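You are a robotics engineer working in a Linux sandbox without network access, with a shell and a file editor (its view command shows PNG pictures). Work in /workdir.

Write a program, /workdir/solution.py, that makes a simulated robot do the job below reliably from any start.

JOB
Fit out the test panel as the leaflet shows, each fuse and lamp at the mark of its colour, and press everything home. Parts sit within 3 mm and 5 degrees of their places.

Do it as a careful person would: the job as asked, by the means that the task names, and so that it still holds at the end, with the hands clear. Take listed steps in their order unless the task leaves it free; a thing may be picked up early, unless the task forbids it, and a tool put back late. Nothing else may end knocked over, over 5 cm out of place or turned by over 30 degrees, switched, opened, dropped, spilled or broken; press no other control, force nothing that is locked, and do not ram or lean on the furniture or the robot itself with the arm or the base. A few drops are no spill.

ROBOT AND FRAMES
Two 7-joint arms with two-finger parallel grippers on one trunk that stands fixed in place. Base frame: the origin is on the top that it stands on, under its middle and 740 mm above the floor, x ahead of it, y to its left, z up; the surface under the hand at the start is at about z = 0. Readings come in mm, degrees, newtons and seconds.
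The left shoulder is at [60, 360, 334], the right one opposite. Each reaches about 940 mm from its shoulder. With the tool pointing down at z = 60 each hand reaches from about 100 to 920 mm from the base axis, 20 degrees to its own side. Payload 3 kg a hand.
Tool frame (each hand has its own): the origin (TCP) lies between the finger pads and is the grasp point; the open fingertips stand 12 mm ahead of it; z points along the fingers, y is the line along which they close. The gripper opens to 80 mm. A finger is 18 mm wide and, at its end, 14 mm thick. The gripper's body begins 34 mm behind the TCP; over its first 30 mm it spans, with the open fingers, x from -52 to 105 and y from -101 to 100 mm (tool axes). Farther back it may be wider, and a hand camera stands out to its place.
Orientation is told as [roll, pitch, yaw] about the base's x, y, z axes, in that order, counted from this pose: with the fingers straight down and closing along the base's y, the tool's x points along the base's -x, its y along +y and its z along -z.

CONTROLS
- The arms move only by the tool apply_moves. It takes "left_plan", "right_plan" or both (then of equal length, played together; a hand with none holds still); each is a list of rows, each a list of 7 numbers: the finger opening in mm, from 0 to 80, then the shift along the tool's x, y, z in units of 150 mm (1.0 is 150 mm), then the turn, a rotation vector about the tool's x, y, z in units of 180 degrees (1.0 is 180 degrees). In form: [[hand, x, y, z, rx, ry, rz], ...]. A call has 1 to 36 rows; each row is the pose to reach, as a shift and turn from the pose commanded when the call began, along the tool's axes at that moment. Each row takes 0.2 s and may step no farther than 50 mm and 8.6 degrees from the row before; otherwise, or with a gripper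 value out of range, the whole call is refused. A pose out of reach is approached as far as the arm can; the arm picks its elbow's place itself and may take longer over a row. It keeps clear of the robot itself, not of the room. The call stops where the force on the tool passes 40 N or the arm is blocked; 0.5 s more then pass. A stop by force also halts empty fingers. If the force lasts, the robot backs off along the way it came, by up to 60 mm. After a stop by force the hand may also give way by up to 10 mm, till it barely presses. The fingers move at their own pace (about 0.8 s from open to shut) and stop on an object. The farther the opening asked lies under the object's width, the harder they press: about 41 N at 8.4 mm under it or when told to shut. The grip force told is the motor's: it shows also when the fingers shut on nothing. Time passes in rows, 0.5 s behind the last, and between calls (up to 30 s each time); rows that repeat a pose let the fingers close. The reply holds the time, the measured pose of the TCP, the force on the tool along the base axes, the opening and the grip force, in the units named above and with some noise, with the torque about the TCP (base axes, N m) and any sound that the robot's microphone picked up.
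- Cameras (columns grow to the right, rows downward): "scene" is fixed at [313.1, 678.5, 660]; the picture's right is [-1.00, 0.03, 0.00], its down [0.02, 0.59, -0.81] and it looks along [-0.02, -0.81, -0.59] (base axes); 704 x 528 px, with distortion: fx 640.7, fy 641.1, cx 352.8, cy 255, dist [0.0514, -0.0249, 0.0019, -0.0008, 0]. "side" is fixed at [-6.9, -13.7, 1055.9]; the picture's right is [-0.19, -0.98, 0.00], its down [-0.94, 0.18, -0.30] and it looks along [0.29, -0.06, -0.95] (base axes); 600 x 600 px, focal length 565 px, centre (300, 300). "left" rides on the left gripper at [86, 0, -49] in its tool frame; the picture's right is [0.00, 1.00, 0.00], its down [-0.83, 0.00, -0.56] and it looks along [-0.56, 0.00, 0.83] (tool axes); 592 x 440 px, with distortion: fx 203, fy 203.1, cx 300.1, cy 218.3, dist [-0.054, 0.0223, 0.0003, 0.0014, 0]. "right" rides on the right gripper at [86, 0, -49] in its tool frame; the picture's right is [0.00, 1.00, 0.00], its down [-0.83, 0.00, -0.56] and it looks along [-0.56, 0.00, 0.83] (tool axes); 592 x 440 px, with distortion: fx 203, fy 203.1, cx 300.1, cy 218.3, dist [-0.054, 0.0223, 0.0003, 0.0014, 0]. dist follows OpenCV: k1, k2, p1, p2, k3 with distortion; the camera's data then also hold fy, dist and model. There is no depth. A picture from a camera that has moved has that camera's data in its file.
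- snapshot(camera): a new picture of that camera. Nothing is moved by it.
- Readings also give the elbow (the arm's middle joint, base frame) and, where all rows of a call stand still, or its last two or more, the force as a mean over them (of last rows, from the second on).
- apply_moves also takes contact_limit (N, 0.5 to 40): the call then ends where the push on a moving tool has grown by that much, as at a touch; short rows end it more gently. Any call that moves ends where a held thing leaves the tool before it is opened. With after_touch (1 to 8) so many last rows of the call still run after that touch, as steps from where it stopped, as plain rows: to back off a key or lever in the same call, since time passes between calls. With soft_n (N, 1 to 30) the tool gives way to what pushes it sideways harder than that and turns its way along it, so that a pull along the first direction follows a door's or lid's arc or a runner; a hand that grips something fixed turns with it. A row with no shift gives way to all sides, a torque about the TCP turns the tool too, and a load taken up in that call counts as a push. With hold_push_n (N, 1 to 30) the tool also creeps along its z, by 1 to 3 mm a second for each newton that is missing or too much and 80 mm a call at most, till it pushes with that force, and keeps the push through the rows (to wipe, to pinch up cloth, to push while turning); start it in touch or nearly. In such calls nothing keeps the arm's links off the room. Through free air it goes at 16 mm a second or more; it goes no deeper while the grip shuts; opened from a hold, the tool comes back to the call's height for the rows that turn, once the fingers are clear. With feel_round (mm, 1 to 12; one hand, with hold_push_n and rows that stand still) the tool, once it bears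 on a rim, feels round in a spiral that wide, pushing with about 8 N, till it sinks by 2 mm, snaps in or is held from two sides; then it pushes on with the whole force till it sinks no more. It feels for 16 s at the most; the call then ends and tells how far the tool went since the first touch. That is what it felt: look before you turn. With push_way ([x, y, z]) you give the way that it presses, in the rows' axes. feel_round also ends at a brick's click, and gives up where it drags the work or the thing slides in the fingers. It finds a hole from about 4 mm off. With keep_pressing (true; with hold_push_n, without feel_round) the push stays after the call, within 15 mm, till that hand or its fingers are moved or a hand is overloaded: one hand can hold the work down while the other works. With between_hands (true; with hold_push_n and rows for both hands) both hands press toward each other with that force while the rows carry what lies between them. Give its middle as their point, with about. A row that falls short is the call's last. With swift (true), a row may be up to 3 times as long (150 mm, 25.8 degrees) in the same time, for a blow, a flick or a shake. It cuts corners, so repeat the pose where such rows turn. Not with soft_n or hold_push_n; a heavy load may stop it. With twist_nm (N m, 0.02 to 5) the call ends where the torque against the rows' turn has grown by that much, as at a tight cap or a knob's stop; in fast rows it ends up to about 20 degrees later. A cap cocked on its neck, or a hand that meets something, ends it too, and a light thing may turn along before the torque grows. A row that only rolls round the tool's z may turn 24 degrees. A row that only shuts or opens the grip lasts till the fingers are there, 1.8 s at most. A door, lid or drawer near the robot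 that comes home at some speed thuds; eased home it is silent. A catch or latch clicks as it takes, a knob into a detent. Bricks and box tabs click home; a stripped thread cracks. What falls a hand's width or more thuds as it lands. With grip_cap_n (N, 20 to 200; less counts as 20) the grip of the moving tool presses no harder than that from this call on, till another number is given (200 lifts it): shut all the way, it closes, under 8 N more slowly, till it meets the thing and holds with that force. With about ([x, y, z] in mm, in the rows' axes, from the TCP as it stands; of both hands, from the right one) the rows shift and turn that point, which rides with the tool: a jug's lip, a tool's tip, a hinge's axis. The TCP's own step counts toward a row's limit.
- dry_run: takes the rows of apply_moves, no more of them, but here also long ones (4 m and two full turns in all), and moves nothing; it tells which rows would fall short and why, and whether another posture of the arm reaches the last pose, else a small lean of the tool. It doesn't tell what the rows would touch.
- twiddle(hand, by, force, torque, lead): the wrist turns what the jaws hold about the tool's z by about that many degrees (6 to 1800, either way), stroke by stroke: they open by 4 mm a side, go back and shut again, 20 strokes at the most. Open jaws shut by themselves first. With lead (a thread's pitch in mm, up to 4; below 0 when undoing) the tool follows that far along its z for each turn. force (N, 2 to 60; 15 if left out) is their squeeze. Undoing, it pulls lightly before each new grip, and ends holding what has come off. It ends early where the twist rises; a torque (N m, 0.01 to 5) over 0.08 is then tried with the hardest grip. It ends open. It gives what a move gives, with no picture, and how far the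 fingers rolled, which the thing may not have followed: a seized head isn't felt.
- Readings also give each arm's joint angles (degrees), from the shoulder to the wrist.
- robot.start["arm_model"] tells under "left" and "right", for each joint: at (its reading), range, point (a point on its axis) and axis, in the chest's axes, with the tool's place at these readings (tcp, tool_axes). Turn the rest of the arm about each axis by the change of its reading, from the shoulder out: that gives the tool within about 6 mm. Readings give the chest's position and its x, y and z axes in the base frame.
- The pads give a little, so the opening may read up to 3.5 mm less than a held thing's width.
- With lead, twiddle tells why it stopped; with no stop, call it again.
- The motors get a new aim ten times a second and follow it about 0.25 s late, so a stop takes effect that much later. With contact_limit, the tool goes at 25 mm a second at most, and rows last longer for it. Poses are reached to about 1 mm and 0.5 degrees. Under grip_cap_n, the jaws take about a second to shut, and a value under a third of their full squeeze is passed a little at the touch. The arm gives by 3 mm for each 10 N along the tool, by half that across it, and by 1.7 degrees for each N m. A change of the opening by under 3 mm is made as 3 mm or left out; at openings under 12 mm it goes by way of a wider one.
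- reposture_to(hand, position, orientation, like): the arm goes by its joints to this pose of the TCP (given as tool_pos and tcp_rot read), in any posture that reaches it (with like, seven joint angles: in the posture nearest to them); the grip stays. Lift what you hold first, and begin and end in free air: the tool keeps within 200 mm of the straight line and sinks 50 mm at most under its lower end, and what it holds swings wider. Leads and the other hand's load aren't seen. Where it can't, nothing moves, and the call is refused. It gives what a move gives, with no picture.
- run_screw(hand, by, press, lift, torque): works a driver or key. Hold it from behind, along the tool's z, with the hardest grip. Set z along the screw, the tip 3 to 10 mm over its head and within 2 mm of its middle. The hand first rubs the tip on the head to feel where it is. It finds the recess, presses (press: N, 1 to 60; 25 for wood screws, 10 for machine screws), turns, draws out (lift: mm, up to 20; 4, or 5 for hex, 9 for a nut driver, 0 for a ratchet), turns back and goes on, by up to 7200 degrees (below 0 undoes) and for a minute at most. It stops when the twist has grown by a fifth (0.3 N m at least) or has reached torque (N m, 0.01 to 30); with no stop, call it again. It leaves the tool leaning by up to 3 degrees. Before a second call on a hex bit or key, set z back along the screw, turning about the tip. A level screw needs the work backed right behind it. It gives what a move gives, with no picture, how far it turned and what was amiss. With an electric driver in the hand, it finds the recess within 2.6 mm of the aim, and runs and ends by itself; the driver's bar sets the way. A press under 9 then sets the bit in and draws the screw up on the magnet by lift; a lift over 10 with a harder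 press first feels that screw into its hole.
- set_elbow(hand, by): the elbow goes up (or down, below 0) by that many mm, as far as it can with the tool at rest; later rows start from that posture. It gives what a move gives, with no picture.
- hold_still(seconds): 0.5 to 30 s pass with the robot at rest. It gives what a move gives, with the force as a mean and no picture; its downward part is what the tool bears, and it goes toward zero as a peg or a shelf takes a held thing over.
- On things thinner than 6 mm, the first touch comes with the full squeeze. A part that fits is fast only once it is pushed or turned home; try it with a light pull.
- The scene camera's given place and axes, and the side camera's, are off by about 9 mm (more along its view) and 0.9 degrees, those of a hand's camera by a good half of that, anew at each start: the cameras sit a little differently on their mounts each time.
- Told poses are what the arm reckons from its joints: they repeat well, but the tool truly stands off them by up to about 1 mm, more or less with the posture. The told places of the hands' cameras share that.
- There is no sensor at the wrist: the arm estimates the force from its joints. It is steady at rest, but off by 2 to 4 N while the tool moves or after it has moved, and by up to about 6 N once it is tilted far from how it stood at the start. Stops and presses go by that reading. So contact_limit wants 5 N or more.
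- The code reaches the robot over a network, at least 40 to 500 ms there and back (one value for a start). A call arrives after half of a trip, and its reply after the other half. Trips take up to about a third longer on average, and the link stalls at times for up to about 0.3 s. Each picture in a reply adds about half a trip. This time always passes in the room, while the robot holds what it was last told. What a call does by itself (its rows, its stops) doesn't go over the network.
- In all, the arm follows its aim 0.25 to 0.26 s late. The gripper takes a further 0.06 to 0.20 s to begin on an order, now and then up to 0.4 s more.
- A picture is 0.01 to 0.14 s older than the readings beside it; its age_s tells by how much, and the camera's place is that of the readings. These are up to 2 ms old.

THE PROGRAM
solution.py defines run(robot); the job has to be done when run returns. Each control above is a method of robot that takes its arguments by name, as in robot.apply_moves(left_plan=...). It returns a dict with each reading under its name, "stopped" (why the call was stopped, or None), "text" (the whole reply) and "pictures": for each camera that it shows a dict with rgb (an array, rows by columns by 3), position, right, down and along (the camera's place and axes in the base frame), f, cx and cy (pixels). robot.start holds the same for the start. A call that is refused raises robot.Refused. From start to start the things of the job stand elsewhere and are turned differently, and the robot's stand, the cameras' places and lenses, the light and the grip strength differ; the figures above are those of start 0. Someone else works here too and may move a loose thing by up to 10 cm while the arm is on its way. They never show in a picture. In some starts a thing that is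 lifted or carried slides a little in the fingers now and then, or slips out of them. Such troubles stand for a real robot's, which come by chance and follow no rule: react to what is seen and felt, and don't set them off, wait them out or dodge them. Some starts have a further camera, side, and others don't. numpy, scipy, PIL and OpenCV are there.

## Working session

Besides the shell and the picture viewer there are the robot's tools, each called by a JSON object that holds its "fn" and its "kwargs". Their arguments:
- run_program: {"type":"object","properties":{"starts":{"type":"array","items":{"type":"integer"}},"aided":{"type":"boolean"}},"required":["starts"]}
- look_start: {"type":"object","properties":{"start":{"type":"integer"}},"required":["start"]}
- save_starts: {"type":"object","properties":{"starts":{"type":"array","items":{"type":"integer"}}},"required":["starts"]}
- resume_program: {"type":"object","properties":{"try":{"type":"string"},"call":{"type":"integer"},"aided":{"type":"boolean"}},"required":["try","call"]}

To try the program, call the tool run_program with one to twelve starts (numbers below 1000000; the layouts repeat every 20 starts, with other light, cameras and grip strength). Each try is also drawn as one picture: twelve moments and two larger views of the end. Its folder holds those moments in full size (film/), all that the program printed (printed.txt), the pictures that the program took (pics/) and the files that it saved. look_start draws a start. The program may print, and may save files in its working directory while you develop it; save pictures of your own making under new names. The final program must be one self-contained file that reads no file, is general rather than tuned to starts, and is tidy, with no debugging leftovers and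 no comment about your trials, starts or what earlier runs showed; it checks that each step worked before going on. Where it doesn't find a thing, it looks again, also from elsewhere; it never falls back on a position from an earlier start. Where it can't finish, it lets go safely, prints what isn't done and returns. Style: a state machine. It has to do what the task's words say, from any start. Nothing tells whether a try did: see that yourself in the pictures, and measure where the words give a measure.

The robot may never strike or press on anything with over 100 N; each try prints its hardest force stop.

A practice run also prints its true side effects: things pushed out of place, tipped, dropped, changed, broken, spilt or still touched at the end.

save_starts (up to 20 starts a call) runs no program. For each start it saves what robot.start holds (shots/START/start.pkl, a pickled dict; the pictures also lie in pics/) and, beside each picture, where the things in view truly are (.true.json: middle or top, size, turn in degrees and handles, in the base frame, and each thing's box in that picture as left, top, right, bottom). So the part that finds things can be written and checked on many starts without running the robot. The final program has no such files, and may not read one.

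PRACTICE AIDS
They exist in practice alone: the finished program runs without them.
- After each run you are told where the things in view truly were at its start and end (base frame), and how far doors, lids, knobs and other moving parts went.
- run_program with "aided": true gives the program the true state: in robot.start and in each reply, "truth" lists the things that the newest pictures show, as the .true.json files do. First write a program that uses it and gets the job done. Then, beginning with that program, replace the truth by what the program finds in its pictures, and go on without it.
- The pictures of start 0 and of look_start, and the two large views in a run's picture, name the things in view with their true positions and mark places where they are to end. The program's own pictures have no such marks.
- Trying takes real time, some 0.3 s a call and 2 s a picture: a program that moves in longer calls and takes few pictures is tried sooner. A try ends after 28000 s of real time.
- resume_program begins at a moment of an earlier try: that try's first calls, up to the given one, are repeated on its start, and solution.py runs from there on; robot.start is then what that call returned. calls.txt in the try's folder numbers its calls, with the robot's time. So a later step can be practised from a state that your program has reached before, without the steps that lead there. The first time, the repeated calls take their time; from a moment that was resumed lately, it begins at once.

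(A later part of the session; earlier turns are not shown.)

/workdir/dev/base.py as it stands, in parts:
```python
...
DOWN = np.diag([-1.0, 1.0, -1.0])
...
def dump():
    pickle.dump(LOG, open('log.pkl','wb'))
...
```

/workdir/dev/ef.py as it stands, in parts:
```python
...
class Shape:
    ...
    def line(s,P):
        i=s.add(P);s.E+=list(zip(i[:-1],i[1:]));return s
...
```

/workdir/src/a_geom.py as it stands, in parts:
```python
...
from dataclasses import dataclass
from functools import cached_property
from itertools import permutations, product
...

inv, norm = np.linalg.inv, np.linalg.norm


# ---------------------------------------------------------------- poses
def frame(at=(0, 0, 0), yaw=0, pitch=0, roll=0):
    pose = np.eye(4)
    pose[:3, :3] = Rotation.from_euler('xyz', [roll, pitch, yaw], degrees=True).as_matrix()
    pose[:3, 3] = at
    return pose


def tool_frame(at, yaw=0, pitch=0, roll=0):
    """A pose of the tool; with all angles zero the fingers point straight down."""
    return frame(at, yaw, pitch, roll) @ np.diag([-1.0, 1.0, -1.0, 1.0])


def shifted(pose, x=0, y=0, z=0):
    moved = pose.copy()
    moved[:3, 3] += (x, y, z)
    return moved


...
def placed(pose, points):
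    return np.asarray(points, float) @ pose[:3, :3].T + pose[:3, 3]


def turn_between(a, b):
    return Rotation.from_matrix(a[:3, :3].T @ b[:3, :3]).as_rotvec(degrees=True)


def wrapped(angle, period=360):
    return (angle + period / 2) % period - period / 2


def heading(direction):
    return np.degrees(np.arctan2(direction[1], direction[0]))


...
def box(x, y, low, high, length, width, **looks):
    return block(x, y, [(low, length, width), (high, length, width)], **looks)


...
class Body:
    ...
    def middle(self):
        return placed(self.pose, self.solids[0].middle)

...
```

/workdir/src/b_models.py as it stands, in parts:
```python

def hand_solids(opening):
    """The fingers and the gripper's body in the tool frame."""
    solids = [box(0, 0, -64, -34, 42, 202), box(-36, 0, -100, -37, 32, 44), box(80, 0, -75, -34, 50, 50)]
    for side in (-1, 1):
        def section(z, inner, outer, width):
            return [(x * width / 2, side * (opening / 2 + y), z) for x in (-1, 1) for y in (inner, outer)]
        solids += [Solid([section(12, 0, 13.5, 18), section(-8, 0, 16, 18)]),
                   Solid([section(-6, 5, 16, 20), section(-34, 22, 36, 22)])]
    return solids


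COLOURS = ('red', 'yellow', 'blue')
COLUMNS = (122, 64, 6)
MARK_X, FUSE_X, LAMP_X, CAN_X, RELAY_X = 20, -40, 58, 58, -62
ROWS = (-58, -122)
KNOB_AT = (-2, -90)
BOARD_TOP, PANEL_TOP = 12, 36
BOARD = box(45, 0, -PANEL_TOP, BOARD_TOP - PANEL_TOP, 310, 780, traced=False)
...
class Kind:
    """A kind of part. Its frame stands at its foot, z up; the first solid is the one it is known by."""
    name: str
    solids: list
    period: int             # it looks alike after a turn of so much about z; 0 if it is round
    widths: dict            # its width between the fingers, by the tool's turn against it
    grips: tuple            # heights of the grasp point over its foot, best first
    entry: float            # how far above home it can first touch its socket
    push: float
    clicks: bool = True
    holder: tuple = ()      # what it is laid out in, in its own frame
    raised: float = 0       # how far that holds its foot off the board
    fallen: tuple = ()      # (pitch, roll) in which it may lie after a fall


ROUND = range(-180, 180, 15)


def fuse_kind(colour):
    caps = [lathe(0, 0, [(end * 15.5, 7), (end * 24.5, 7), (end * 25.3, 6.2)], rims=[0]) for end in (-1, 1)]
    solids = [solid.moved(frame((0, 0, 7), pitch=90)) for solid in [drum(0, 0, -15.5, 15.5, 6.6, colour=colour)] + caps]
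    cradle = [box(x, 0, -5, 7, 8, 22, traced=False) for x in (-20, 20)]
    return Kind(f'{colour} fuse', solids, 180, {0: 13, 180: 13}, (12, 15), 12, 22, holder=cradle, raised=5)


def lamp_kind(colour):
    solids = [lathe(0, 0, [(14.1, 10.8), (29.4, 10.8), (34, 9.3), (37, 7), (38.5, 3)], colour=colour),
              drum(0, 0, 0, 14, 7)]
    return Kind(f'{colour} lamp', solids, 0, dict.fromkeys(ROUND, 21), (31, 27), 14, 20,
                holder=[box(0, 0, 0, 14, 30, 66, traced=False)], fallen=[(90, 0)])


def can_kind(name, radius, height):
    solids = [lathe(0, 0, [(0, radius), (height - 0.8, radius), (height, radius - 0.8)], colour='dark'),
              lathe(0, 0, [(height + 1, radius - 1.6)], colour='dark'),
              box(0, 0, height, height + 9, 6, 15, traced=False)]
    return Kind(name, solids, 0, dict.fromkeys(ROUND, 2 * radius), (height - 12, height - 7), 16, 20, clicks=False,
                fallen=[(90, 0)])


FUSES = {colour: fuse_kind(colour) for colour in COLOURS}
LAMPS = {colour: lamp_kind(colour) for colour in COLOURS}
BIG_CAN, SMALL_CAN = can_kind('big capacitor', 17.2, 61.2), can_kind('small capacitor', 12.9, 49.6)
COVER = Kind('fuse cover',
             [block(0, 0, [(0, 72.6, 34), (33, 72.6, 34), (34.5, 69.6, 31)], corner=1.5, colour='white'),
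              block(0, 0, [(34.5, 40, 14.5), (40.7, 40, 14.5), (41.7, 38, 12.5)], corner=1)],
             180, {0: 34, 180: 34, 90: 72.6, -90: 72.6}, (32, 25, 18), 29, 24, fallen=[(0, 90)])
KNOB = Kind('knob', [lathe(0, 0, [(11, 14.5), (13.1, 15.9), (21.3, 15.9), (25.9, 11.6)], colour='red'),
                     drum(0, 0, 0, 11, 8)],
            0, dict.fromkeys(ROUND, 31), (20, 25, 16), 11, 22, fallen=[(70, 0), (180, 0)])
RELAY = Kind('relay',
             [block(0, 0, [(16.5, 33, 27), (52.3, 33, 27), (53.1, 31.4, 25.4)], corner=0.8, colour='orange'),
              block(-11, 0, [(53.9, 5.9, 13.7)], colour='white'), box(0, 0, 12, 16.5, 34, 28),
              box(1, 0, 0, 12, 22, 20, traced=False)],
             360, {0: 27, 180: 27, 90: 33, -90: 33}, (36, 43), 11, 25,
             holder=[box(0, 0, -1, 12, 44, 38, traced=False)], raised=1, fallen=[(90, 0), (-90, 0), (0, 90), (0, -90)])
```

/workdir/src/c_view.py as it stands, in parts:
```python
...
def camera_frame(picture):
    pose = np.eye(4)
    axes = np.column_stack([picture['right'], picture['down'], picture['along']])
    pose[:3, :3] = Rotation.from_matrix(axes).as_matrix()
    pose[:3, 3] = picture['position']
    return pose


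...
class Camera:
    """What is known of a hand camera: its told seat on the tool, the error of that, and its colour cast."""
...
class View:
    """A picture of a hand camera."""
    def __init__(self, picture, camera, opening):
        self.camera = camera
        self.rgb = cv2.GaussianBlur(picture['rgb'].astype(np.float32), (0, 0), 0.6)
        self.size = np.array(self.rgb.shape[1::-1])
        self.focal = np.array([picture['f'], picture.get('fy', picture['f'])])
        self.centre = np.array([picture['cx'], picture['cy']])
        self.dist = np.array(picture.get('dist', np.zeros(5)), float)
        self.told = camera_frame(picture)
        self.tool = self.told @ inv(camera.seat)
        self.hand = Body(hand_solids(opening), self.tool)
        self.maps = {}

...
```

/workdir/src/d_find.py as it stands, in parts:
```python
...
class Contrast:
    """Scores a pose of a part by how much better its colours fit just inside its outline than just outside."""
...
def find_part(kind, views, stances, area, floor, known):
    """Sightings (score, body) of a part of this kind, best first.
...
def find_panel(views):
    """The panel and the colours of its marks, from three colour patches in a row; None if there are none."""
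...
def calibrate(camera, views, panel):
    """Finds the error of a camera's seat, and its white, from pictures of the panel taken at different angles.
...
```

```bash
cd /workdir; python - <<'E'
s=open('src/a_geom.py').read()
s=s.replace("from functools import cached_property","from enum import Enum, auto\nfrom functools import cached_property, lru_cache")
s=s.replace('''    return frame(at, yaw, pitch, roll) @ np.diag([-1.0, 1.0, -1.0, 1.0])
''','''    return frame(at, yaw, pitch, roll) @ DOWN


def tool_angles(pose):
    """Yaw, pitch and roll of a pose of the tool."""
    m = pose @ DOWN
    return np.degrees([np.arctan2(m[1, 0], m[0, 0]), -np.arcsin(np.clip(m[2, 0], -1, 1)), np.arctan2(m[2, 1], m[2, 2])])


def tool_path(start, end, count):
    """So many poses on the straight way to `end`; the hand turns by way of its front."""
    first, last = (np.r_[pose[:3, 3], tool_angles(pose)] for pose in (start, end))
    return [tool_frame(stop[:3], *stop[3:]) for stop in np.linspace(first, last, count + 1)[1:]]
''')
s=s.replace("inv, norm = np.linalg.inv, np.linalg.norm\n","inv, norm = np.linalg.inv, np.linalg.norm\nDOWN = np.diag([-1.0, 1.0, -1.0, 1.0])\n")
s=s.replace('''def wrapped(angle''','''def tilt_of(pose):
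    return np.degrees(np.arccos(np.clip(pose[2, 2], -1, 1)))


def wrapped(angle''')
open('src/a_geom.py','w').write(s)
s=open('src/b_models.py').read()
s=s.replace('''    solids = [box(0, 0, -64, -34, 42, 202), box(-36, 0, -100, -37, 32, 44), box(80, 0, -75, -34, 50, 50)]
''','''    solids = [box(0, 0, -90, -34, 42, 202), box(-36, 0, -100, -37, 32, 44), box(80, 0, -75, -34, 50, 50),
              box(0, 0, -220, -100, 110, 110, corner=30)]
''')
s=s.replace('''

COLOURS =''','''

@lru_cache
def hand_points(opening):
    """Points all over the hand's surface."""
    points = []
    for solid in hand_solids(opening):
        corners = solid.points[ConvexHull(solid.points).simplices]
        for a, b, c in corners:
            u, v = np.meshgrid(*(np.linspace(0, 1, int(norm(side) / 5) + 2) for side in (b - a, c - a)))
            inside = u + v < 1.001
            points.append(a + np.outer(u[inside], b - a) + np.outer(v[inside], c - a))
    points = np.vstack(points)
    return points[np.unique((points / 2.5).round(), axis=0, return_index=True)[1]]


COLOURS =''')
s=s.replace("def hand_solids(opening):","@lru_cache\ndef hand_solids(opening):")
s=s.replace('''    entry: float ''','''    seated: float           # height of its foot over the panel when it is home
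    entry: float ''')
s=s.replace("(12, 15), 12, 22, holder","(12, 15), 13, 12, 22, holder").replace("(31, 27), 14, 20,","(31, 27), 1, 14, 20,").replace("height - 7), 16, 20, clicks=False,\n                fallen","height - 7), 0, 16, 20,\n                clicks=False, fallen").replace("(32, 25, 18), 29, 24","(32, 25, 18), 0, 29, 24").replace("(20, 25, 16), 11, 22","(20, 25, 16), 10, 11, 22").replace("(36, 43), 11, 25","(36, 43), 2, 11, 25")
s=s.replace('''(pitch, roll) in which it may lie after a fall
''','''(pitch, roll) in which it may lie after a fall

    @property
    def stances(self):
        """The poses in which it can rest on a level floor, upright first."""
        poses = [frame(pitch=pitch, roll=roll) for pitch, roll in [(0, 0), *self.fallen]]
        return [shifted(pose, z=-Body(self.solids, pose).points[:, 2].min()) for pose in poses]
''')
open('src/b_models.py','w').write(s)
s=open('src/c_view.py').read()
s=s.replace("hand_solids(opening), self.tool","hand_solids(round(opening)), self.tool")
open('src/c_view.py','w').write(s)
E
cat > src/e_arm.py <<'E'


# ---------------------------------------------------------------- moving

class Relief:
    """The heights of known things, as a map with one cell a millimetre."""
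    CORNER, SIZE = np.array([-100, -900]), np.array([1000, 1800])

    def __init__(self, bodies):
        self.maps = {0: np.zeros(self.SIZE, np.float32)}
        pieces = [placed(body.pose, solid.points) for body in bodies for solid in body.solids]
        for points in sorted(pieces, key=lambda points: points[:, 2].max()):
            cells = (points[:, :2] - self.CORNER).round().astype(np.int32)
            cv2.fillConvexPoly(self.maps[0], cv2.convexHull(cells[:, ::-1].copy()), float(points[:, 2].max()))

    def under(self, points, margin=0):
        """The greatest height within the margin of each point."""
        if margin not in self.maps:
            self.maps[margin] = cv2.dilate(self.maps[0], np.ones((2 * margin + 1,) * 2, np.uint8))
        cells = (points[..., :2] - self.CORNER).round().astype(int).clip(0, self.SIZE - 1)
        return self.maps[margin][cells[..., 0], cells[..., 1]]

    def gap(self, points, margin):
        return (points[:, 2] - self.under(points, margin)).min()


class Arm:
    def __init__(self, robot, side):
        self.robot, self.side = robot, side
        self.sign = 1 if side == 'left' else -1
        self.shoulder = np.array([60, 360 * self.sign])
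        self.clicks = 0
        self.read(robot.start)
        self.asked = min(self.opening, 80)
        picture = robot.start['pictures'][side]
        self.camera = Camera(inv(self.pose) @ camera_frame(picture), np.eye(4), np.ones(3))

    def read(self, reply):
        self.pose = tool_frame(reply[f'{self.side}_tool_pos'], *reply[f'{self.side}_tcp_rot'][::-1])
        self.opening = reply[f'{self.side}_opening']
        self.stopped = bool(reply['stopped'])
        self.clicks += sum(line.startswith('heard') and 'snap' in line for line in reply['text'].splitlines())

    def rows(self, poses):
        back = inv(self.pose)
        rows = [[self.asked, *(back @ pose)[:3, 3] / 150, *turn_between(self.pose, pose) / 180] for pose in poses]
        return {f'{self.side}_plan': np.array(rows, float).tolist()}

    def play(self, poses, **options):
        self.read(self.robot.apply_moves(**self.rows(poses), **options))

    def move(self, target, step=40, **options):
        """Goes straight to a pose; tells whether it got there."""
        turn = np.abs(tool_angles(target) - tool_angles(self.pose)).sum()
        path = tool_path(self.pose, target, int(max(norm((target - self.pose)[:3, 3]) / step, turn / 7.5)) + 1)
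        for leg in np.array_split(np.array(path), len(path) // 22 + 1):
            self.play([*leg, leg[-1]], **options)
            if self.stopped or norm((leg[-1] - self.pose)[:3, 3]) > 6:
                return False
        return norm(turn_between(self.pose, target)) < 3

    def feel(self, target, step=5, limit=8):
        """As move, but it stops at a touch."""
        return self.move(target, step, contact_limit=limit)

    def rise(self, height):
        return self.move(shifted(self.pose, z=height), step=15)

    def set_fingers(self, opening):
        self.asked = min(opening, 80)
        self.play([self.pose] * 3)

    def push_down(self, force, rows, **options):
        self.play([self.pose] * rows, hold_push_n=force, push_way=(-self.pose[2, :3]).tolist(), **options)

    def reaches(self, poses):
        return 'every row is in reach' in self.robot.dry_run(**self.rows(poses))['text']

    def look(self):
        return View(self.robot.snapshot(camera=self.side)['pictures'][self.side], self.camera, self.opening)

    def lookout(self, x, y, z=240):
        return tool_frame((x, self.sign * y, z), pitch=25)


@dataclass
class Plan:
    """How a part is to be moved: by which arm, held how, and to which pose."""
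    arm: Arm
    grip: np.ndarray        # the tool in the part's frame
    width: float
    goal: np.ndarray
    key: tuple


SPARE_AT_PICK, SPARE_AT_PLACE = 14, 8


def pose_cost(arm, tool, opening, relief):
    """How awkward a pose of the hand is; infinite if it is out of the question."""
    yaw, pitch, roll = tool_angles(tool)
    if abs(yaw) > 125 or not -42 < pitch < 58 or abs(roll) > 20:
        return np.inf
    points = placed(tool, hand_points(round(min(opening, 80))))
    tight = next((cost for margin, room, cost in ((6, 4, 0), (3, 2.5, 12), (2, 1, 40))
                  if relief.gap(points, margin) > room), np.inf)
    folded = max(0, 330 - norm(placed(tool, (0, 0, -300))[:2] - arm.shoulder))
    return tight + folded + 0.5 * abs(pitch - 15) + 0.2 * abs(yaw) + abs(roll)


def plans_for(arm, kind, body, goals, relief):
    """Ways to take a part to any of the goals, given as (cost, pose), from the handiest on."""
    itself = Relief([body])
    options = []
    for (turn, width), (rank, height), pitch in product(kind.widths.items(), enumerate(kind.grips), range(-40, 91, 5)):
        grip = tool_frame((0, 0, height), turn, pitch)
        tool = body.pose @ grip
        cost = 15 * rank + pose_cost(arm, tool, width + SPARE_AT_PICK, relief)
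        if cost == np.inf or itself.gap(placed(tool, hand_points(round(min(width + SPARE_AT_PICK, 80)))), 1) < 0:
            continue
        options.append((cost, grip, width, (turn, height, pitch)))
    ranked = []
    for cost, grip, width, key in sorted(options, key=lambda option: option[0])[:120]:
        for index, (extra, goal) in enumerate(goals):
            total = cost + extra + pose_cost(arm, goal @ grip, width + SPARE_AT_PLACE, relief)
            if total < np.inf:
                ranked.append((total, Plan(arm, grip, width, goal, (arm.side, *key))))
    return sorted(ranked, key=lambda entry: entry[0])
E
cat > src/f_job.py <<'E'


# ---------------------------------------------------------------- the job

@dataclass(eq=False)
class Part:
    kind: Kind
    seat: np.ndarray        # its home in the panel's frame
    body: Body = None       # where it was last seen; None while it is missing
    level: bool = False     # it rests on a floor of known height
    home: bool = False
    tries: int = 0


def parts_list(marks):
    """The parts in the order of the leaflet's steps."""
    columns = list(zip(COLUMNS, marks))[::-1]
    places = [(FUSES[colour], FUSE_X, y) for y, colour in columns]
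    places += [(COVER, FUSE_X, y) for y, _ in columns]
    places += [(LAMPS[colour], LAMP_X, y) for y, colour in columns]
    places += [(SMALL_CAN, CAN_X, ROWS[1]), (BIG_CAN, CAN_X, ROWS[0]), (KNOB, *KNOB_AT)]
    places += [(RELAY, RELAY_X, y) for y in ROWS]
    return [Part(kind, frame((x, y, kind.seated))) for kind, x, y in places]


class State(Enum):
    SURVEY = auto()
    NEXT_PART = auto()
    SEARCH = auto()
    PLAN = auto()
    APPROACH = auto()
    GRASP = auto()
    LIFT = auto()
    CARRY = auto()
    ALIGN = auto()
    PRESS = auto()
    RELEASE = auto()
    VERIFY = auto()
    DROPPED = auto()
    FINISH = auto()
    DONE = auto()


SEEN = 0.45             # least score of a sighting
MOST_TRIES = 10
REST = (370, 420)
LOOKOUTS = ([(340, 160), (380, 300), (340, 440)],
            [(450, 20), (280, 20), (280, 230), (450, 230), (450, 560), (280, 560)])
CALIBRATION_ANGLES = ((0, 15), (-40, 15), (0, 0), (40, 15), (0, 35))


class Job:
    """The state machine. Each state is the method of its name and returns the next state."""

    def __init__(self, robot):
        self.robot = robot
        self.arms = [Arm(robot, side) for side in ('left', 'right')]
        self.arm = self.arms[0]
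        self.panel = None
        self.parts, self.holders = [], []
        self.part = self.plan = None
        self.held = None        # the pose of the part in the tool frame, while it is in the fingers
        self.unreachable = set()
        self.seatings = 0

    def run(self):
        state = State.SURVEY
        while state is not State.DONE:
            try:
                state = getattr(self, state.name.lower())()
            except self.robot.Refused as refusal:
                print(f'A call was refused: {refusal}')
                state = State.DONE if state is State.FINISH else State.FINISH

    # ------------------------------------------------------------ what is known

    def others(self):
        """Everything known but the part in work."""
        return [self.panel] + [part.body for part in self.parts if part.body and part is not self.part]

    def obstacles(self):
        """The things to keep off; beyond the board's far edge the leaflet's slope counts as solid."""
        far = self.panel.points[:, 0].max()
        slope = [box(far + 525 + 0.55 * z, 0, 0, z + 20, 1000, 1700) for z in range(0, 260, 20)]
        return self.others() + self.holders + [Body(slope, np.eye(4))]

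    def floor(self):
        return Relief([Body(self.panel.solids[:3], self.panel.pose)])

    def seat(self):
        return self.panel.pose @ self.part.seat

    def off_seat(self, body):
        """How far a part is beside its home and above it, and by how many degrees it is turned."""
        local = inv(self.seat()) @ body.pose
        shift = placed(local, body.solids[0].middle) - body.solids[0].middle
        period = self.part.kind.period
        turn = abs(wrapped(heading(local[:3, 0]), period)) if period else 0
        return norm(shift[:2]), shift[2], max(tilt_of(local), turn)

    def put_on_record(self, part, body):
        """Notes where a part is; if it rests squarely on a floor, its height and tilt are taken from that."""
        part.body, part.level = body, False
        ground = self.floor().under(body.middle)
        for stance, raised in product(part.kind.stances, {part.kind.raised, 0}):
            axis = 0 if abs(stance[2, 0]) < 0.5 else 2
            pose = frame(yaw=heading(body.pose[:3, axis]) - heading(stance[:3, axis])) @ shifted(stance, z=ground + raised)
            level = Body(body.solids, shifted(pose, *(body.middle - Body(body.solids, pose).middle)[:2]))
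            if norm(turn_between(level.pose, body.pose)) < 7 and abs(level.middle[2] - body.middle[2]) < 2.5:
                part.body, part.level = level, True
                return

    # ------------------------------------------------------------ moving about

    def use(self, arm):
        """Makes an arm the working one, after parking the other."""
        if arm is not self.arm:
            self.park()
            self.arm = arm

    def park(self):
        self.go(self.arm.lookout(*REST))

    def travel(self, target, rise_only=False):
        """Goes to above a pose, high enough to clear all that is known, with room for a load to slide."""
        arm, part = self.arm, self.part
        points = hand_points(round(max(arm.asked, arm.opening)))
        height, bodies = target[2, 3], []
        if self.panel:
            bodies = self.obstacles() + ([part.body] if part and part.body and self.held is None else [])
        relief = Relief(bodies)
        for pose in [arm.pose] + tool_path(arm.pose, target, int(norm((target - arm.pose)[:3, 3]) / 15) + 8):
            height = max(height, pose[2, 3] + 12 - relief.gap(placed(pose, points), 10))
            if self.held is not None:
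                height = max(height, pose[2, 3] + 26 - relief.gap(Body(part.kind.solids, pose @ self.held).points, 25))
        if height > arm.pose[2, 3] + 3 and not arm.move(shifted(arm.pose, z=height - arm.pose[2, 3]), step=30):
            return False
        return rise_only or arm.move(shifted(target, z=height - target[2, 3]))

    def go(self, target):
        return self.travel(target) and (self.arm.pose[2, 3] < target[2, 3] + 5 or self.arm.move(target))

    def look_around(self, stations):
        """Pictures of both hands, each from these stations on its own side."""
        views = []
        for arm in sorted(self.arms, key=lambda arm: arm is not self.arm):
            self.use(arm)
            arm.asked = 80
            for station in stations:
                self.go(arm.lookout(*station))
                views.append(arm.look())
        return views

    # ------------------------------------------------------------ looking

    def spot_missing(self, views, margin, fallen):
        """Searches the pictures for all missing parts, on the board and within a margin around it."""
        board = placed(self.panel.pose, BOARD.points)[:, :2]
        area = (board.min(0) - margin, board.max(0) + (min(margin, 20), margin))
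        floor, sightings = self.floor(), []
        known = [self.panel] + [part.body for part in self.parts if part.body]
        for kind in {part.kind: None for part in self.parts if not part.body}:
            stances = kind.stances if fallen else [frame((0, 0, kind.raised))]
            sightings += [(score, kind, body) for score, body in
                          find_part(kind, views, stances, area, floor.under, known) if score > SEEN]
        for _, kind, body in sorted(sightings, key=lambda sighting: -sighting[0]):
            part = next((part for part in self.parts if part.kind is kind and not part.body), None)
            if part and all(norm(body.middle - other.body.middle) > 18 for other in self.parts if other.body):
                self.put_on_record(part, body)

    def follow(self, view):
        """Finds the part in work again in a close picture; tells how far it was off, or None if it is not there."""
        part, others = self.part, self.others()
        before = part.body
        contrast = Contrast(part.kind.solids, [view], others)
        stance = shifted(before.pose, *-before.pose[:3, 3] * (1, 1, 0))
        for radius in (0, 120):
            body = before
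            if radius:
                area = (before.middle[:2] - radius, before.middle[:2] + radius)
                found = find_part(part.kind, [view], [stance], area, lambda points: 0, others)
                body = found[0][1] if found else before
            loose = 0 if part.level else 1
            for reaches in ((4, 3), (2, 1.5)):
                body, support = fit_pose([view], body, (3, 3, 0.01 + loose, 0.01 + 3 * loose, 0.01 + 3 * loose, 4),
                                         others, reaches)
            if (contrast(body, [view], others)[0] + support) / 2 > SEEN:
                part.body = body
                return norm(body.middle - before.middle)
        return None

    def measure_held(self, view):
        """Measures how the part sits in the fingers now; tells how far it has slid down, or None if it is gone."""
        if self.arm.opening < 5:
            return None
        solids, expected = self.part.kind.solids, view.tool @ self.held
        contrast = Contrast(solids, [view], ())
        best, best_score = None, 0.3
        for slide in (0, 3, -3, 6, -6, 9, -9, 12, 15, 18, 21, 24):
            body = Body(solids, shifted(expected, z=-slide))
            pivot = frame(view.tool[:3, 3], tool_angles(view.tool)[0])
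            body, support = fit_pose([view], body, (0.3, 0.8, 2, 0.3, 1, 0.4), (), (2, 1.5), pivot)
            score = (contrast(body, [view])[0] + 2 * support) / 3 - (0.05 if slide else 0)
            if score > best_score:
                best, best_score = body, score
        if best is None:
            return 0.0
        self.held = inv(view.tool) @ best.pose
        return Body(solids, expected).middle[2] - best.middle[2]

    def measure_panel(self, view):
        """Corrects the panel's place by its features around the socket in work."""
        blockers = self.others()[1:]
        if self.held is not None:
            blockers.append(Body(self.part.kind.solids, view.tool @ self.held))
        panel, support = fit_pose([view], self.panel, (2, 2, 0.15, 0.01, 0.01, 0.4), blockers,
                                  pivot=frame(self.seat()[:3, 3]), within=110)
        if support > 0.5:
            self.panel = panel

    # ------------------------------------------------------------ states

    def survey(self):
        """Finds the panel, calibrates both hand cameras on it, and finds the parts."""
        for arm in self.arms:
            arm.move(shifted(arm.pose, z=max(0, 280 - arm.pose[2, 3])))
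            arm.move(arm.lookout(*REST, arm.pose[2, 3]))
        views, found = [], None
        for stations in LOOKOUTS:
            views += self.look_around(stations)
            for arm in self.arms:
                pixels = np.vstack([view.rgb.reshape(-1, 3) for view in views if view.camera is arm.camera])
                arm.camera.white = pixels[pixels[:, 2] >= np.percentile(pixels[:, 2], 97)].mean(0)
            if found := find_panel(views):
                break
        if not found:
            print('The panel was not found.')
            return State.FINISH
        panel, marks = found
        self.panel = Body(panel.solids, frame((*panel.pose[:2, 3], PANEL_TOP), heading(panel.pose[:3, 0])))
        self.parts = parts_list(marks)
        for arm in sorted(self.arms, key=lambda arm: arm is not self.arm):
            if not self.calibrate_camera(arm):
                print(f'The {arm.side} camera could not be calibrated.')
                return State.FINISH
        for view in views:
            view.maps.clear()
        self.spot_missing(views, margin=0, fallen=False)
        self.holders = [Body(part.kind.holder, part.body.pose) for part in self.parts if part.level and part.kind.holder]
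        return State.NEXT_PART

    def calibrate_camera(self, arm):
        self.use(arm)
        for distance in (175, 200):
            views = []
            for yaw, pitch in CALIBRATION_ANGLES:
                tool = tool_frame(self.panel.pose[:3, 3], yaw, pitch)
                aim = arm.camera.seat[:3, 3] + distance * np.array([-0.25, 0, 0.97])
                self.go(tool @ frame(-aim))
                views.append(arm.look())
            panel, support = calibrate(arm.camera, views, self.panel)
            if support > 0.65:
                self.panel = Body(panel.solids, frame(panel.pose[:3, 3], heading(panel.pose[:3, 0])))
                return True
        return False

    def next_part(self):
        self.part = next((part for part in self.parts if not part.home), None)
        self.unreachable.clear()
        return State.PLAN if self.part else State.FINISH

    def search(self):
        """Looks for a missing part, from more and more places."""
        views = []
        for stations, margin in zip(LOOKOUTS, (100, 300)):
            views += self.look_around(stations)
            self.spot_missing(views, margin, fallen=True)
            if self.part.body:
                return State.PLAN
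        print(f'The {self.part.kind.name} was not found.')
        return State.FINISH

    def plan_move(self, goals):
        part, relief = self.part, Relief(self.obstacles())
        for arm in sorted(self.arms, key=lambda arm: norm(part.body.middle[:2] - arm.shoulder)):
            plans = [plan for _, plan in plans_for(arm, part.kind, part.body, goals, relief)
                     if plan.key not in self.unreachable]
            for plan in plans[:25]:
                pick, place = part.body.pose @ plan.grip, plan.goal @ plan.grip
                over = [shifted(pose, z=80) for pose in (pick, place)]
                if arm.reaches([over[0], pick, over[0], over[1], place]):
                    return plan
        return None

    def plan(self):
        part = self.part
        part.tries += 1
        if part.tries > MOST_TRIES:
            return State.FINISH
        if not part.body:
            return State.SEARCH
        seat, period = self.seat(), part.kind.period
        if period:
            goals = [(0, seat @ frame(yaw=yaw)) for yaw in range(0, 360, period)]
        else:
            goals = [(abs(yaw) + 40 * bool(yaw), seat @ frame(yaw=yaw)) for yaw in ROUND]
        self.move = self.plan_move(goals)
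        if not self.move:
            print(f'No way was found to take the {part.kind.name}.')
            return State.FINISH
        self.use(self.move.arm)
        return State.APPROACH

    def fell_short(self):
        self.unreachable.add(self.move.key)
        return State.PLAN

    def approach(self):
        """Hovers over the part and looks, until the hand stands right over where the part is."""
        arm, part = self.arm, self.part
        planned = part.body
        arm.asked = min(self.move.width + SPARE_AT_PICK, 80)
        for _ in range(12):
            if not self.travel(shifted(part.body.pose @ self.move.grip, z=30)):
                return self.fell_short()
            off = self.follow(arm.look())
            if off is None:
                part.body = None
                return State.PLAN
            if norm(part.body.middle - planned.middle) > 5 or norm(turn_between(part.body.pose, planned.pose)) > 8:
                return State.PLAN
            if off < 1.5:
                return State.GRASP
        return State.PLAN

    def grasp(self):
        arm, part = self.arm, self.part
        over = arm.pose
        target = part.body.pose @ self.move.grip
        arm.move(shifted(target, z=over[2, 3] - target[2, 3]))
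        if arm.feel(target, limit=10):
            view = arm.look()
            off = self.follow(view)
            if off is not None and off < 2:
                arm.set_fingers(0)
                if -4 < arm.opening - self.move.width < 2.5:
                    self.held = inv(view.tool) @ part.body.pose
                    self.held[1, 3] -= placed(self.held, part.body.solids[0].middle)[1]
                    self.seatings = 0
                    beside, above, turn = self.off_seat(part.body)
                    return State.PRESS if beside < 2 and above < part.kind.entry and turn < 8 else State.LIFT
                arm.set_fingers(self.move.width + SPARE_AT_PICK)
        arm.rise(over[2, 3] - arm.pose[2, 3])
        return State.PLAN

    def lift(self):
        arm = self.arm
        arm.feel(shifted(arm.pose, z=18), step=6, limit=15)
        self.travel(self.move.goal @ inv(self.held), rise_only=True)
        if self.measure_held(arm.look()) is None:
            return State.DROPPED
        return State.CARRY

    def carry(self):
        self.travel(shifted(self.move.goal @ inv(self.held), z=self.part.kind.entry))
        return State.ALIGN

    def home_tool(self):
        """The pose of the tool that puts the held part home."""
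        turn = heading(self.move.goal[:3, 0]) - heading(self.panel.pose[:3, 0])
        goal = self.seat() @ frame(yaw=15 * round(turn / 15))
        return goal @ inv(self.held)

    def align(self):
        """Lowers the part to just over its socket, measuring both in the same pictures."""
        arm = self.arm
        for _ in range(5):
            view = arm.look()
            if self.measure_held(view) is None:
                return State.DROPPED
            self.measure_panel(view)
            hover = shifted(self.home_tool(), z=self.part.kind.entry + 6)
            miss = (hover - view.tool)[:3, 3]
            if norm(miss[:2]) < 1.5 and abs(miss[2]) < 4:
                break
            if norm(miss[:2]) > 2 or miss[2] > 0:
                arm.move(shifted(hover, z=max(0, -miss[2])))
            if not arm.feel(hover) and arm.stopped:
                arm.rise(8)
        for _ in range(3):
            arm.feel(shifted(hover, z=-3))
            if norm((hover - arm.pose)[:2, 3]) < 0.3:
                break
        return State.PRESS

    def press(self):
        """Pushes the part in until it is at its depth and, if it is of that sort, has clicked."""
        arm, kind = self.arm, self.part.kind
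        arm.clicks = 0
        self.seatings += 1
        arm.feel(shifted(self.home_tool(), z=-1), step=2.5, limit=6)
        for attempt in range(3):
            arm.push_down(kind.push + 3 * attempt, 14, soft_n=3)
            view = arm.look()
            if self.measure_held(view) is None:
                return State.DROPPED
            beside, above, turn = self.off_seat(Body(kind.solids, view.tool @ self.held))
            if above < 1.5 and (arm.clicks or not kind.clicks or attempt):
                return State.RELEASE
            if above > 2.5 and attempt < 2:
                arm.rise(3)
                arm.push_down(kind.push, 3, feel_round=3)
        if self.seatings == 3:
            return State.RELEASE
        arm.feel(shifted(self.home_tool(), z=kind.entry + 8), limit=20)
        return State.ALIGN

    def release(self):
        arm = self.arm
        self.part.body, self.part.level = Body(self.part.kind.solids, arm.pose @ self.held), False
        self.held = None
        arm.set_fingers(self.move.width + SPARE_AT_PLACE)
        arm.rise(35)
        return State.VERIFY

    def verify(self):
        part, view = self.part, self.arm.look()
        self.measure_panel(view)
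        others = self.others()
        home = Body(part.kind.solids, self.seat() @ frame(yaw=heading((inv(self.seat()) @ part.body.pose)[:3, 0])))
        body, support = fit_pose([view], home, (0.4, 0.4, 2, 1.5, 3, 2), others, (3, 2, 1.5))
        beside, above, turn = self.off_seat(body)
        part.home = support > 0.45 and beside < 2 and above < 2 and turn < 4
        part.body = home if part.home else body
        return State.NEXT_PART if part.home else State.PLAN

    def dropped(self):
        self.held = self.part.body = None
        self.arm.rise(30)
        return State.PLAN

    def finish(self):
        """Lets go of what is held, clears both hands, and says what is not done."""
        arm = self.arm
        if self.held is not None:
            arm.feel(shifted(arm.pose, z=-arm.pose[2, 3]))
            self.held = None
            arm.set_fingers(arm.opening + SPARE_AT_PLACE)
            arm.rise(35)
        self.park()
        missing = [part.kind.name for part in self.parts if not part.home]
        if missing or not self.parts:
            print('Not done:', ', '.join(missing) or 'no part was fitted')
        else:
            print('All parts are fitted and pressed home.')
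        return State.DONE


def run(robot):
    Job(robot).run()
E
sed -i 's/self.part = self.plan = None/self.part = self.move = None/' src/f_job.py
cat > dev/harness.py <<'E'


# ======== development harness (not part of the final program)
import pickle, time, traceback, sys
np.set_printoptions(precision=1, suppress=True, linewidth=200)
LOG, TXT = [], []
def log(*a): TXT.append(' '.join(f'{x:.2f}' if isinstance(x,(float,np.floating)) else str(x) for x in a))
def six(T): return np.r_[T[:3,3],Rotation.from_matrix(T[:3,:3]).as_rotvec(degrees=True)]
def tool6(T): return np.r_[T[:3,3],tool_angles(T)]
NOW={'state':'','t':0,'n':0,'truth':None}
class Spy:
    def __init__(s,robot): s._r=robot; s.start=robot.start; s.Refused=robot.Refused
    def __getattr__(s,name):
        def call(**kw):
            if name=='apply_moves' and HOOK: kw=HOOK(s._r,kw) or kw
            r=getattr(s._r,name)(**kw); NOW['n']+=1; NOW['t']=r.get('t',NOW['t']); NOW['truth']=r.get('truth',NOW['truth'])
            if name=='apply_moves':
                side='left' if 'left_plan' in kw else 'right'; NOW['read']=r
                ex=[l for l in r['text'].split('\n') if not l.startswith(('t:','left_','right_','chest','right joints','left joints'))]
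                log('     mv',NOW['n'],side[0],len(kw[side+'_plan']),{k:v for k,v in kw.items() if 'plan' not in k and k!='push_way'} or '',np.array(r[side+'_tool_pos']),np.array(r[side+'_tcp_rot']),'F',np.array(r[side+'_contact_force']),'w',r[side+'_opening'],'J',np.array(r[side+'_joint angles']).round().astype(int),' | '.join(ex)[:160])
            elif name=='dry_run': log('     dry',r['text'][:150].replace('\n',' '))
            elif name=='snapshot':
                LOG.append((NOW['state'],dict(pictures=r['pictures'],read=NOW.get('read'),n=NOW['n'],truth=r.get('truth')))); log('     pic',len(LOG)-1)
            return r
        return call
HOOK=None
def wrap(cls,name,after):
    f=getattr(cls,name)
    def g(self,*a,**k):
        r=f(self,*a,**k); after(self,r,*a); return r
    setattr(cls,name,g)
_fit=fit_pose
def fit_pose(*a,**k):
    r=_fit(*a,**k); NOW['sup']=r[1]; return r
wrap(Job,'follow',lambda s,r,v:log('   follow',r,six(s.part.body.pose),'sup',NOW['sup'],'level',s.part.level))
wrap(Job,'measure_held',lambda s,r,v:log('   held',r,'' if r is None else six(frame(yaw=-tool_angles(v.tool)[0])@shifted(v.tool,*-v.tool[:3,3])@s.held),NOW.get('hs')))
wrap(Job,'measure_panel',lambda s,r,v:log('   panel',six(s.panel.pose),'sup',NOW['sup'],'seat',s.seat()[:3,3]))
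wrap(Job,'off_seat',lambda s,r,b:log('   off_seat',np.array(r),'sup',NOW['sup']))
wrap(Job,'put_on_record',lambda s,r,p,b:log('   found',p.kind.name,six(b.pose),p.level))
wrap(Job,'plan_move',lambda s,r,*a:log('   plan',r and (r.key,tool6(s.part.body.pose@r.grip),tool6(r.goal@r.grip))))
wrap(Job,'calibrate_camera',lambda s,r,a:log('   cal',a.side,r,six(a.camera.error),six(s.panel.pose),a.camera.white))
PATH=[]
def _state(name):
    f=getattr(Job,name)
    def g(self):
        NOW['state']=f"{self.part.kind.name if self.part else ''} {name}"; NOW['job']=self; t=time.process_time()
        log('##',NOW['state'],'t',NOW['t'],'call',NOW['n'])
        if name=='next_part': PATH.append([])
        elif PATH: PATH[-1].append((self.part.kind.name if self.part else '',name))
        r=f(self); log('   cpu',time.process_time()-t)
        if STOP and STOP(self,name,r): return State.DONE
        return r
    setattr(Job,name,g)
STOP=None
for _s in State:
    if _s is not State.DONE: _state(_s.name.lower())
NORMAL='plan approach grasp lift carry align press release verify'.split()
def run(robot):
    LOG.append(('start',robot.start))
    try: Job(Spy(robot)).run()
    except Exception: print(traceback.format_exc()[-900:])
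    for p in PATH:
        if p and [n for _,n in p] not in (NORMAL,['finish']): print(p[0][0],':',' '.join(n[:4] for _,n in p)[:300])
    open('log.txt','w').write('\n'.join(TXT)+'\n'); pickle.dump(LOG,open('log.pkl','wb'))
E
cat > dev/build.sh <<'E'
#!/bin/bash
# build.sh [extra dev files]: clean program when called with "clean"
cd /workdir
if [ "$1" = clean ]; then cat src/*.py > solution.py; else cat src/*.py dev/harness.py "$@" > solution.py; fi
python -c "import ast;ast.parse(open('solution.py').read())" && wc -l solution.py
E
chmod +x dev/build.sh; dev/build.sh; grep -rh -m3 "in reach" runs/00[2-5]*/printed.txt | head -3 | cut -c1-200; cat dev/base.py | grep -A6 "def dry"
```

```text
1297 solution.py
DRY [([340, -355, 150], (0, 0, 0)), ([325, -355, 130], (0, 0, 0)), ([325, -355, 60], (0, 0, 0))] -> {'stopped': None, 'text': 'every row is in reach', 'every row is in reach': ''}
DRY [([340, -435, 150], (0, 0, 0)), ([325, -435, 130], (0, 0, 0)), ([325, -435, 60], (0, 0, 0))] -> {'stopped': None, 'text': 'every row is in reach', 'every row is in reach': ''}
R -355 25 every row is in reach
def dry(A,pts):
    rows=[]
    for p,rr in pts:
        RR=rot(*rr) if len(np.shape(rr))==1 else rr
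        rows.append([40.0,*[float(v) for v in A.R.T@(np.array(p)-A.p)/150],*[float(v) for v in Rot.from_matrix(A.R.T@RR).as_rotvec(degrees=True)/180]])
    try:
        return A.robot.dry_run(**{A.side+'_plan':rows})['text'].replace('hand would fall short','').replace('degrees','d')
```

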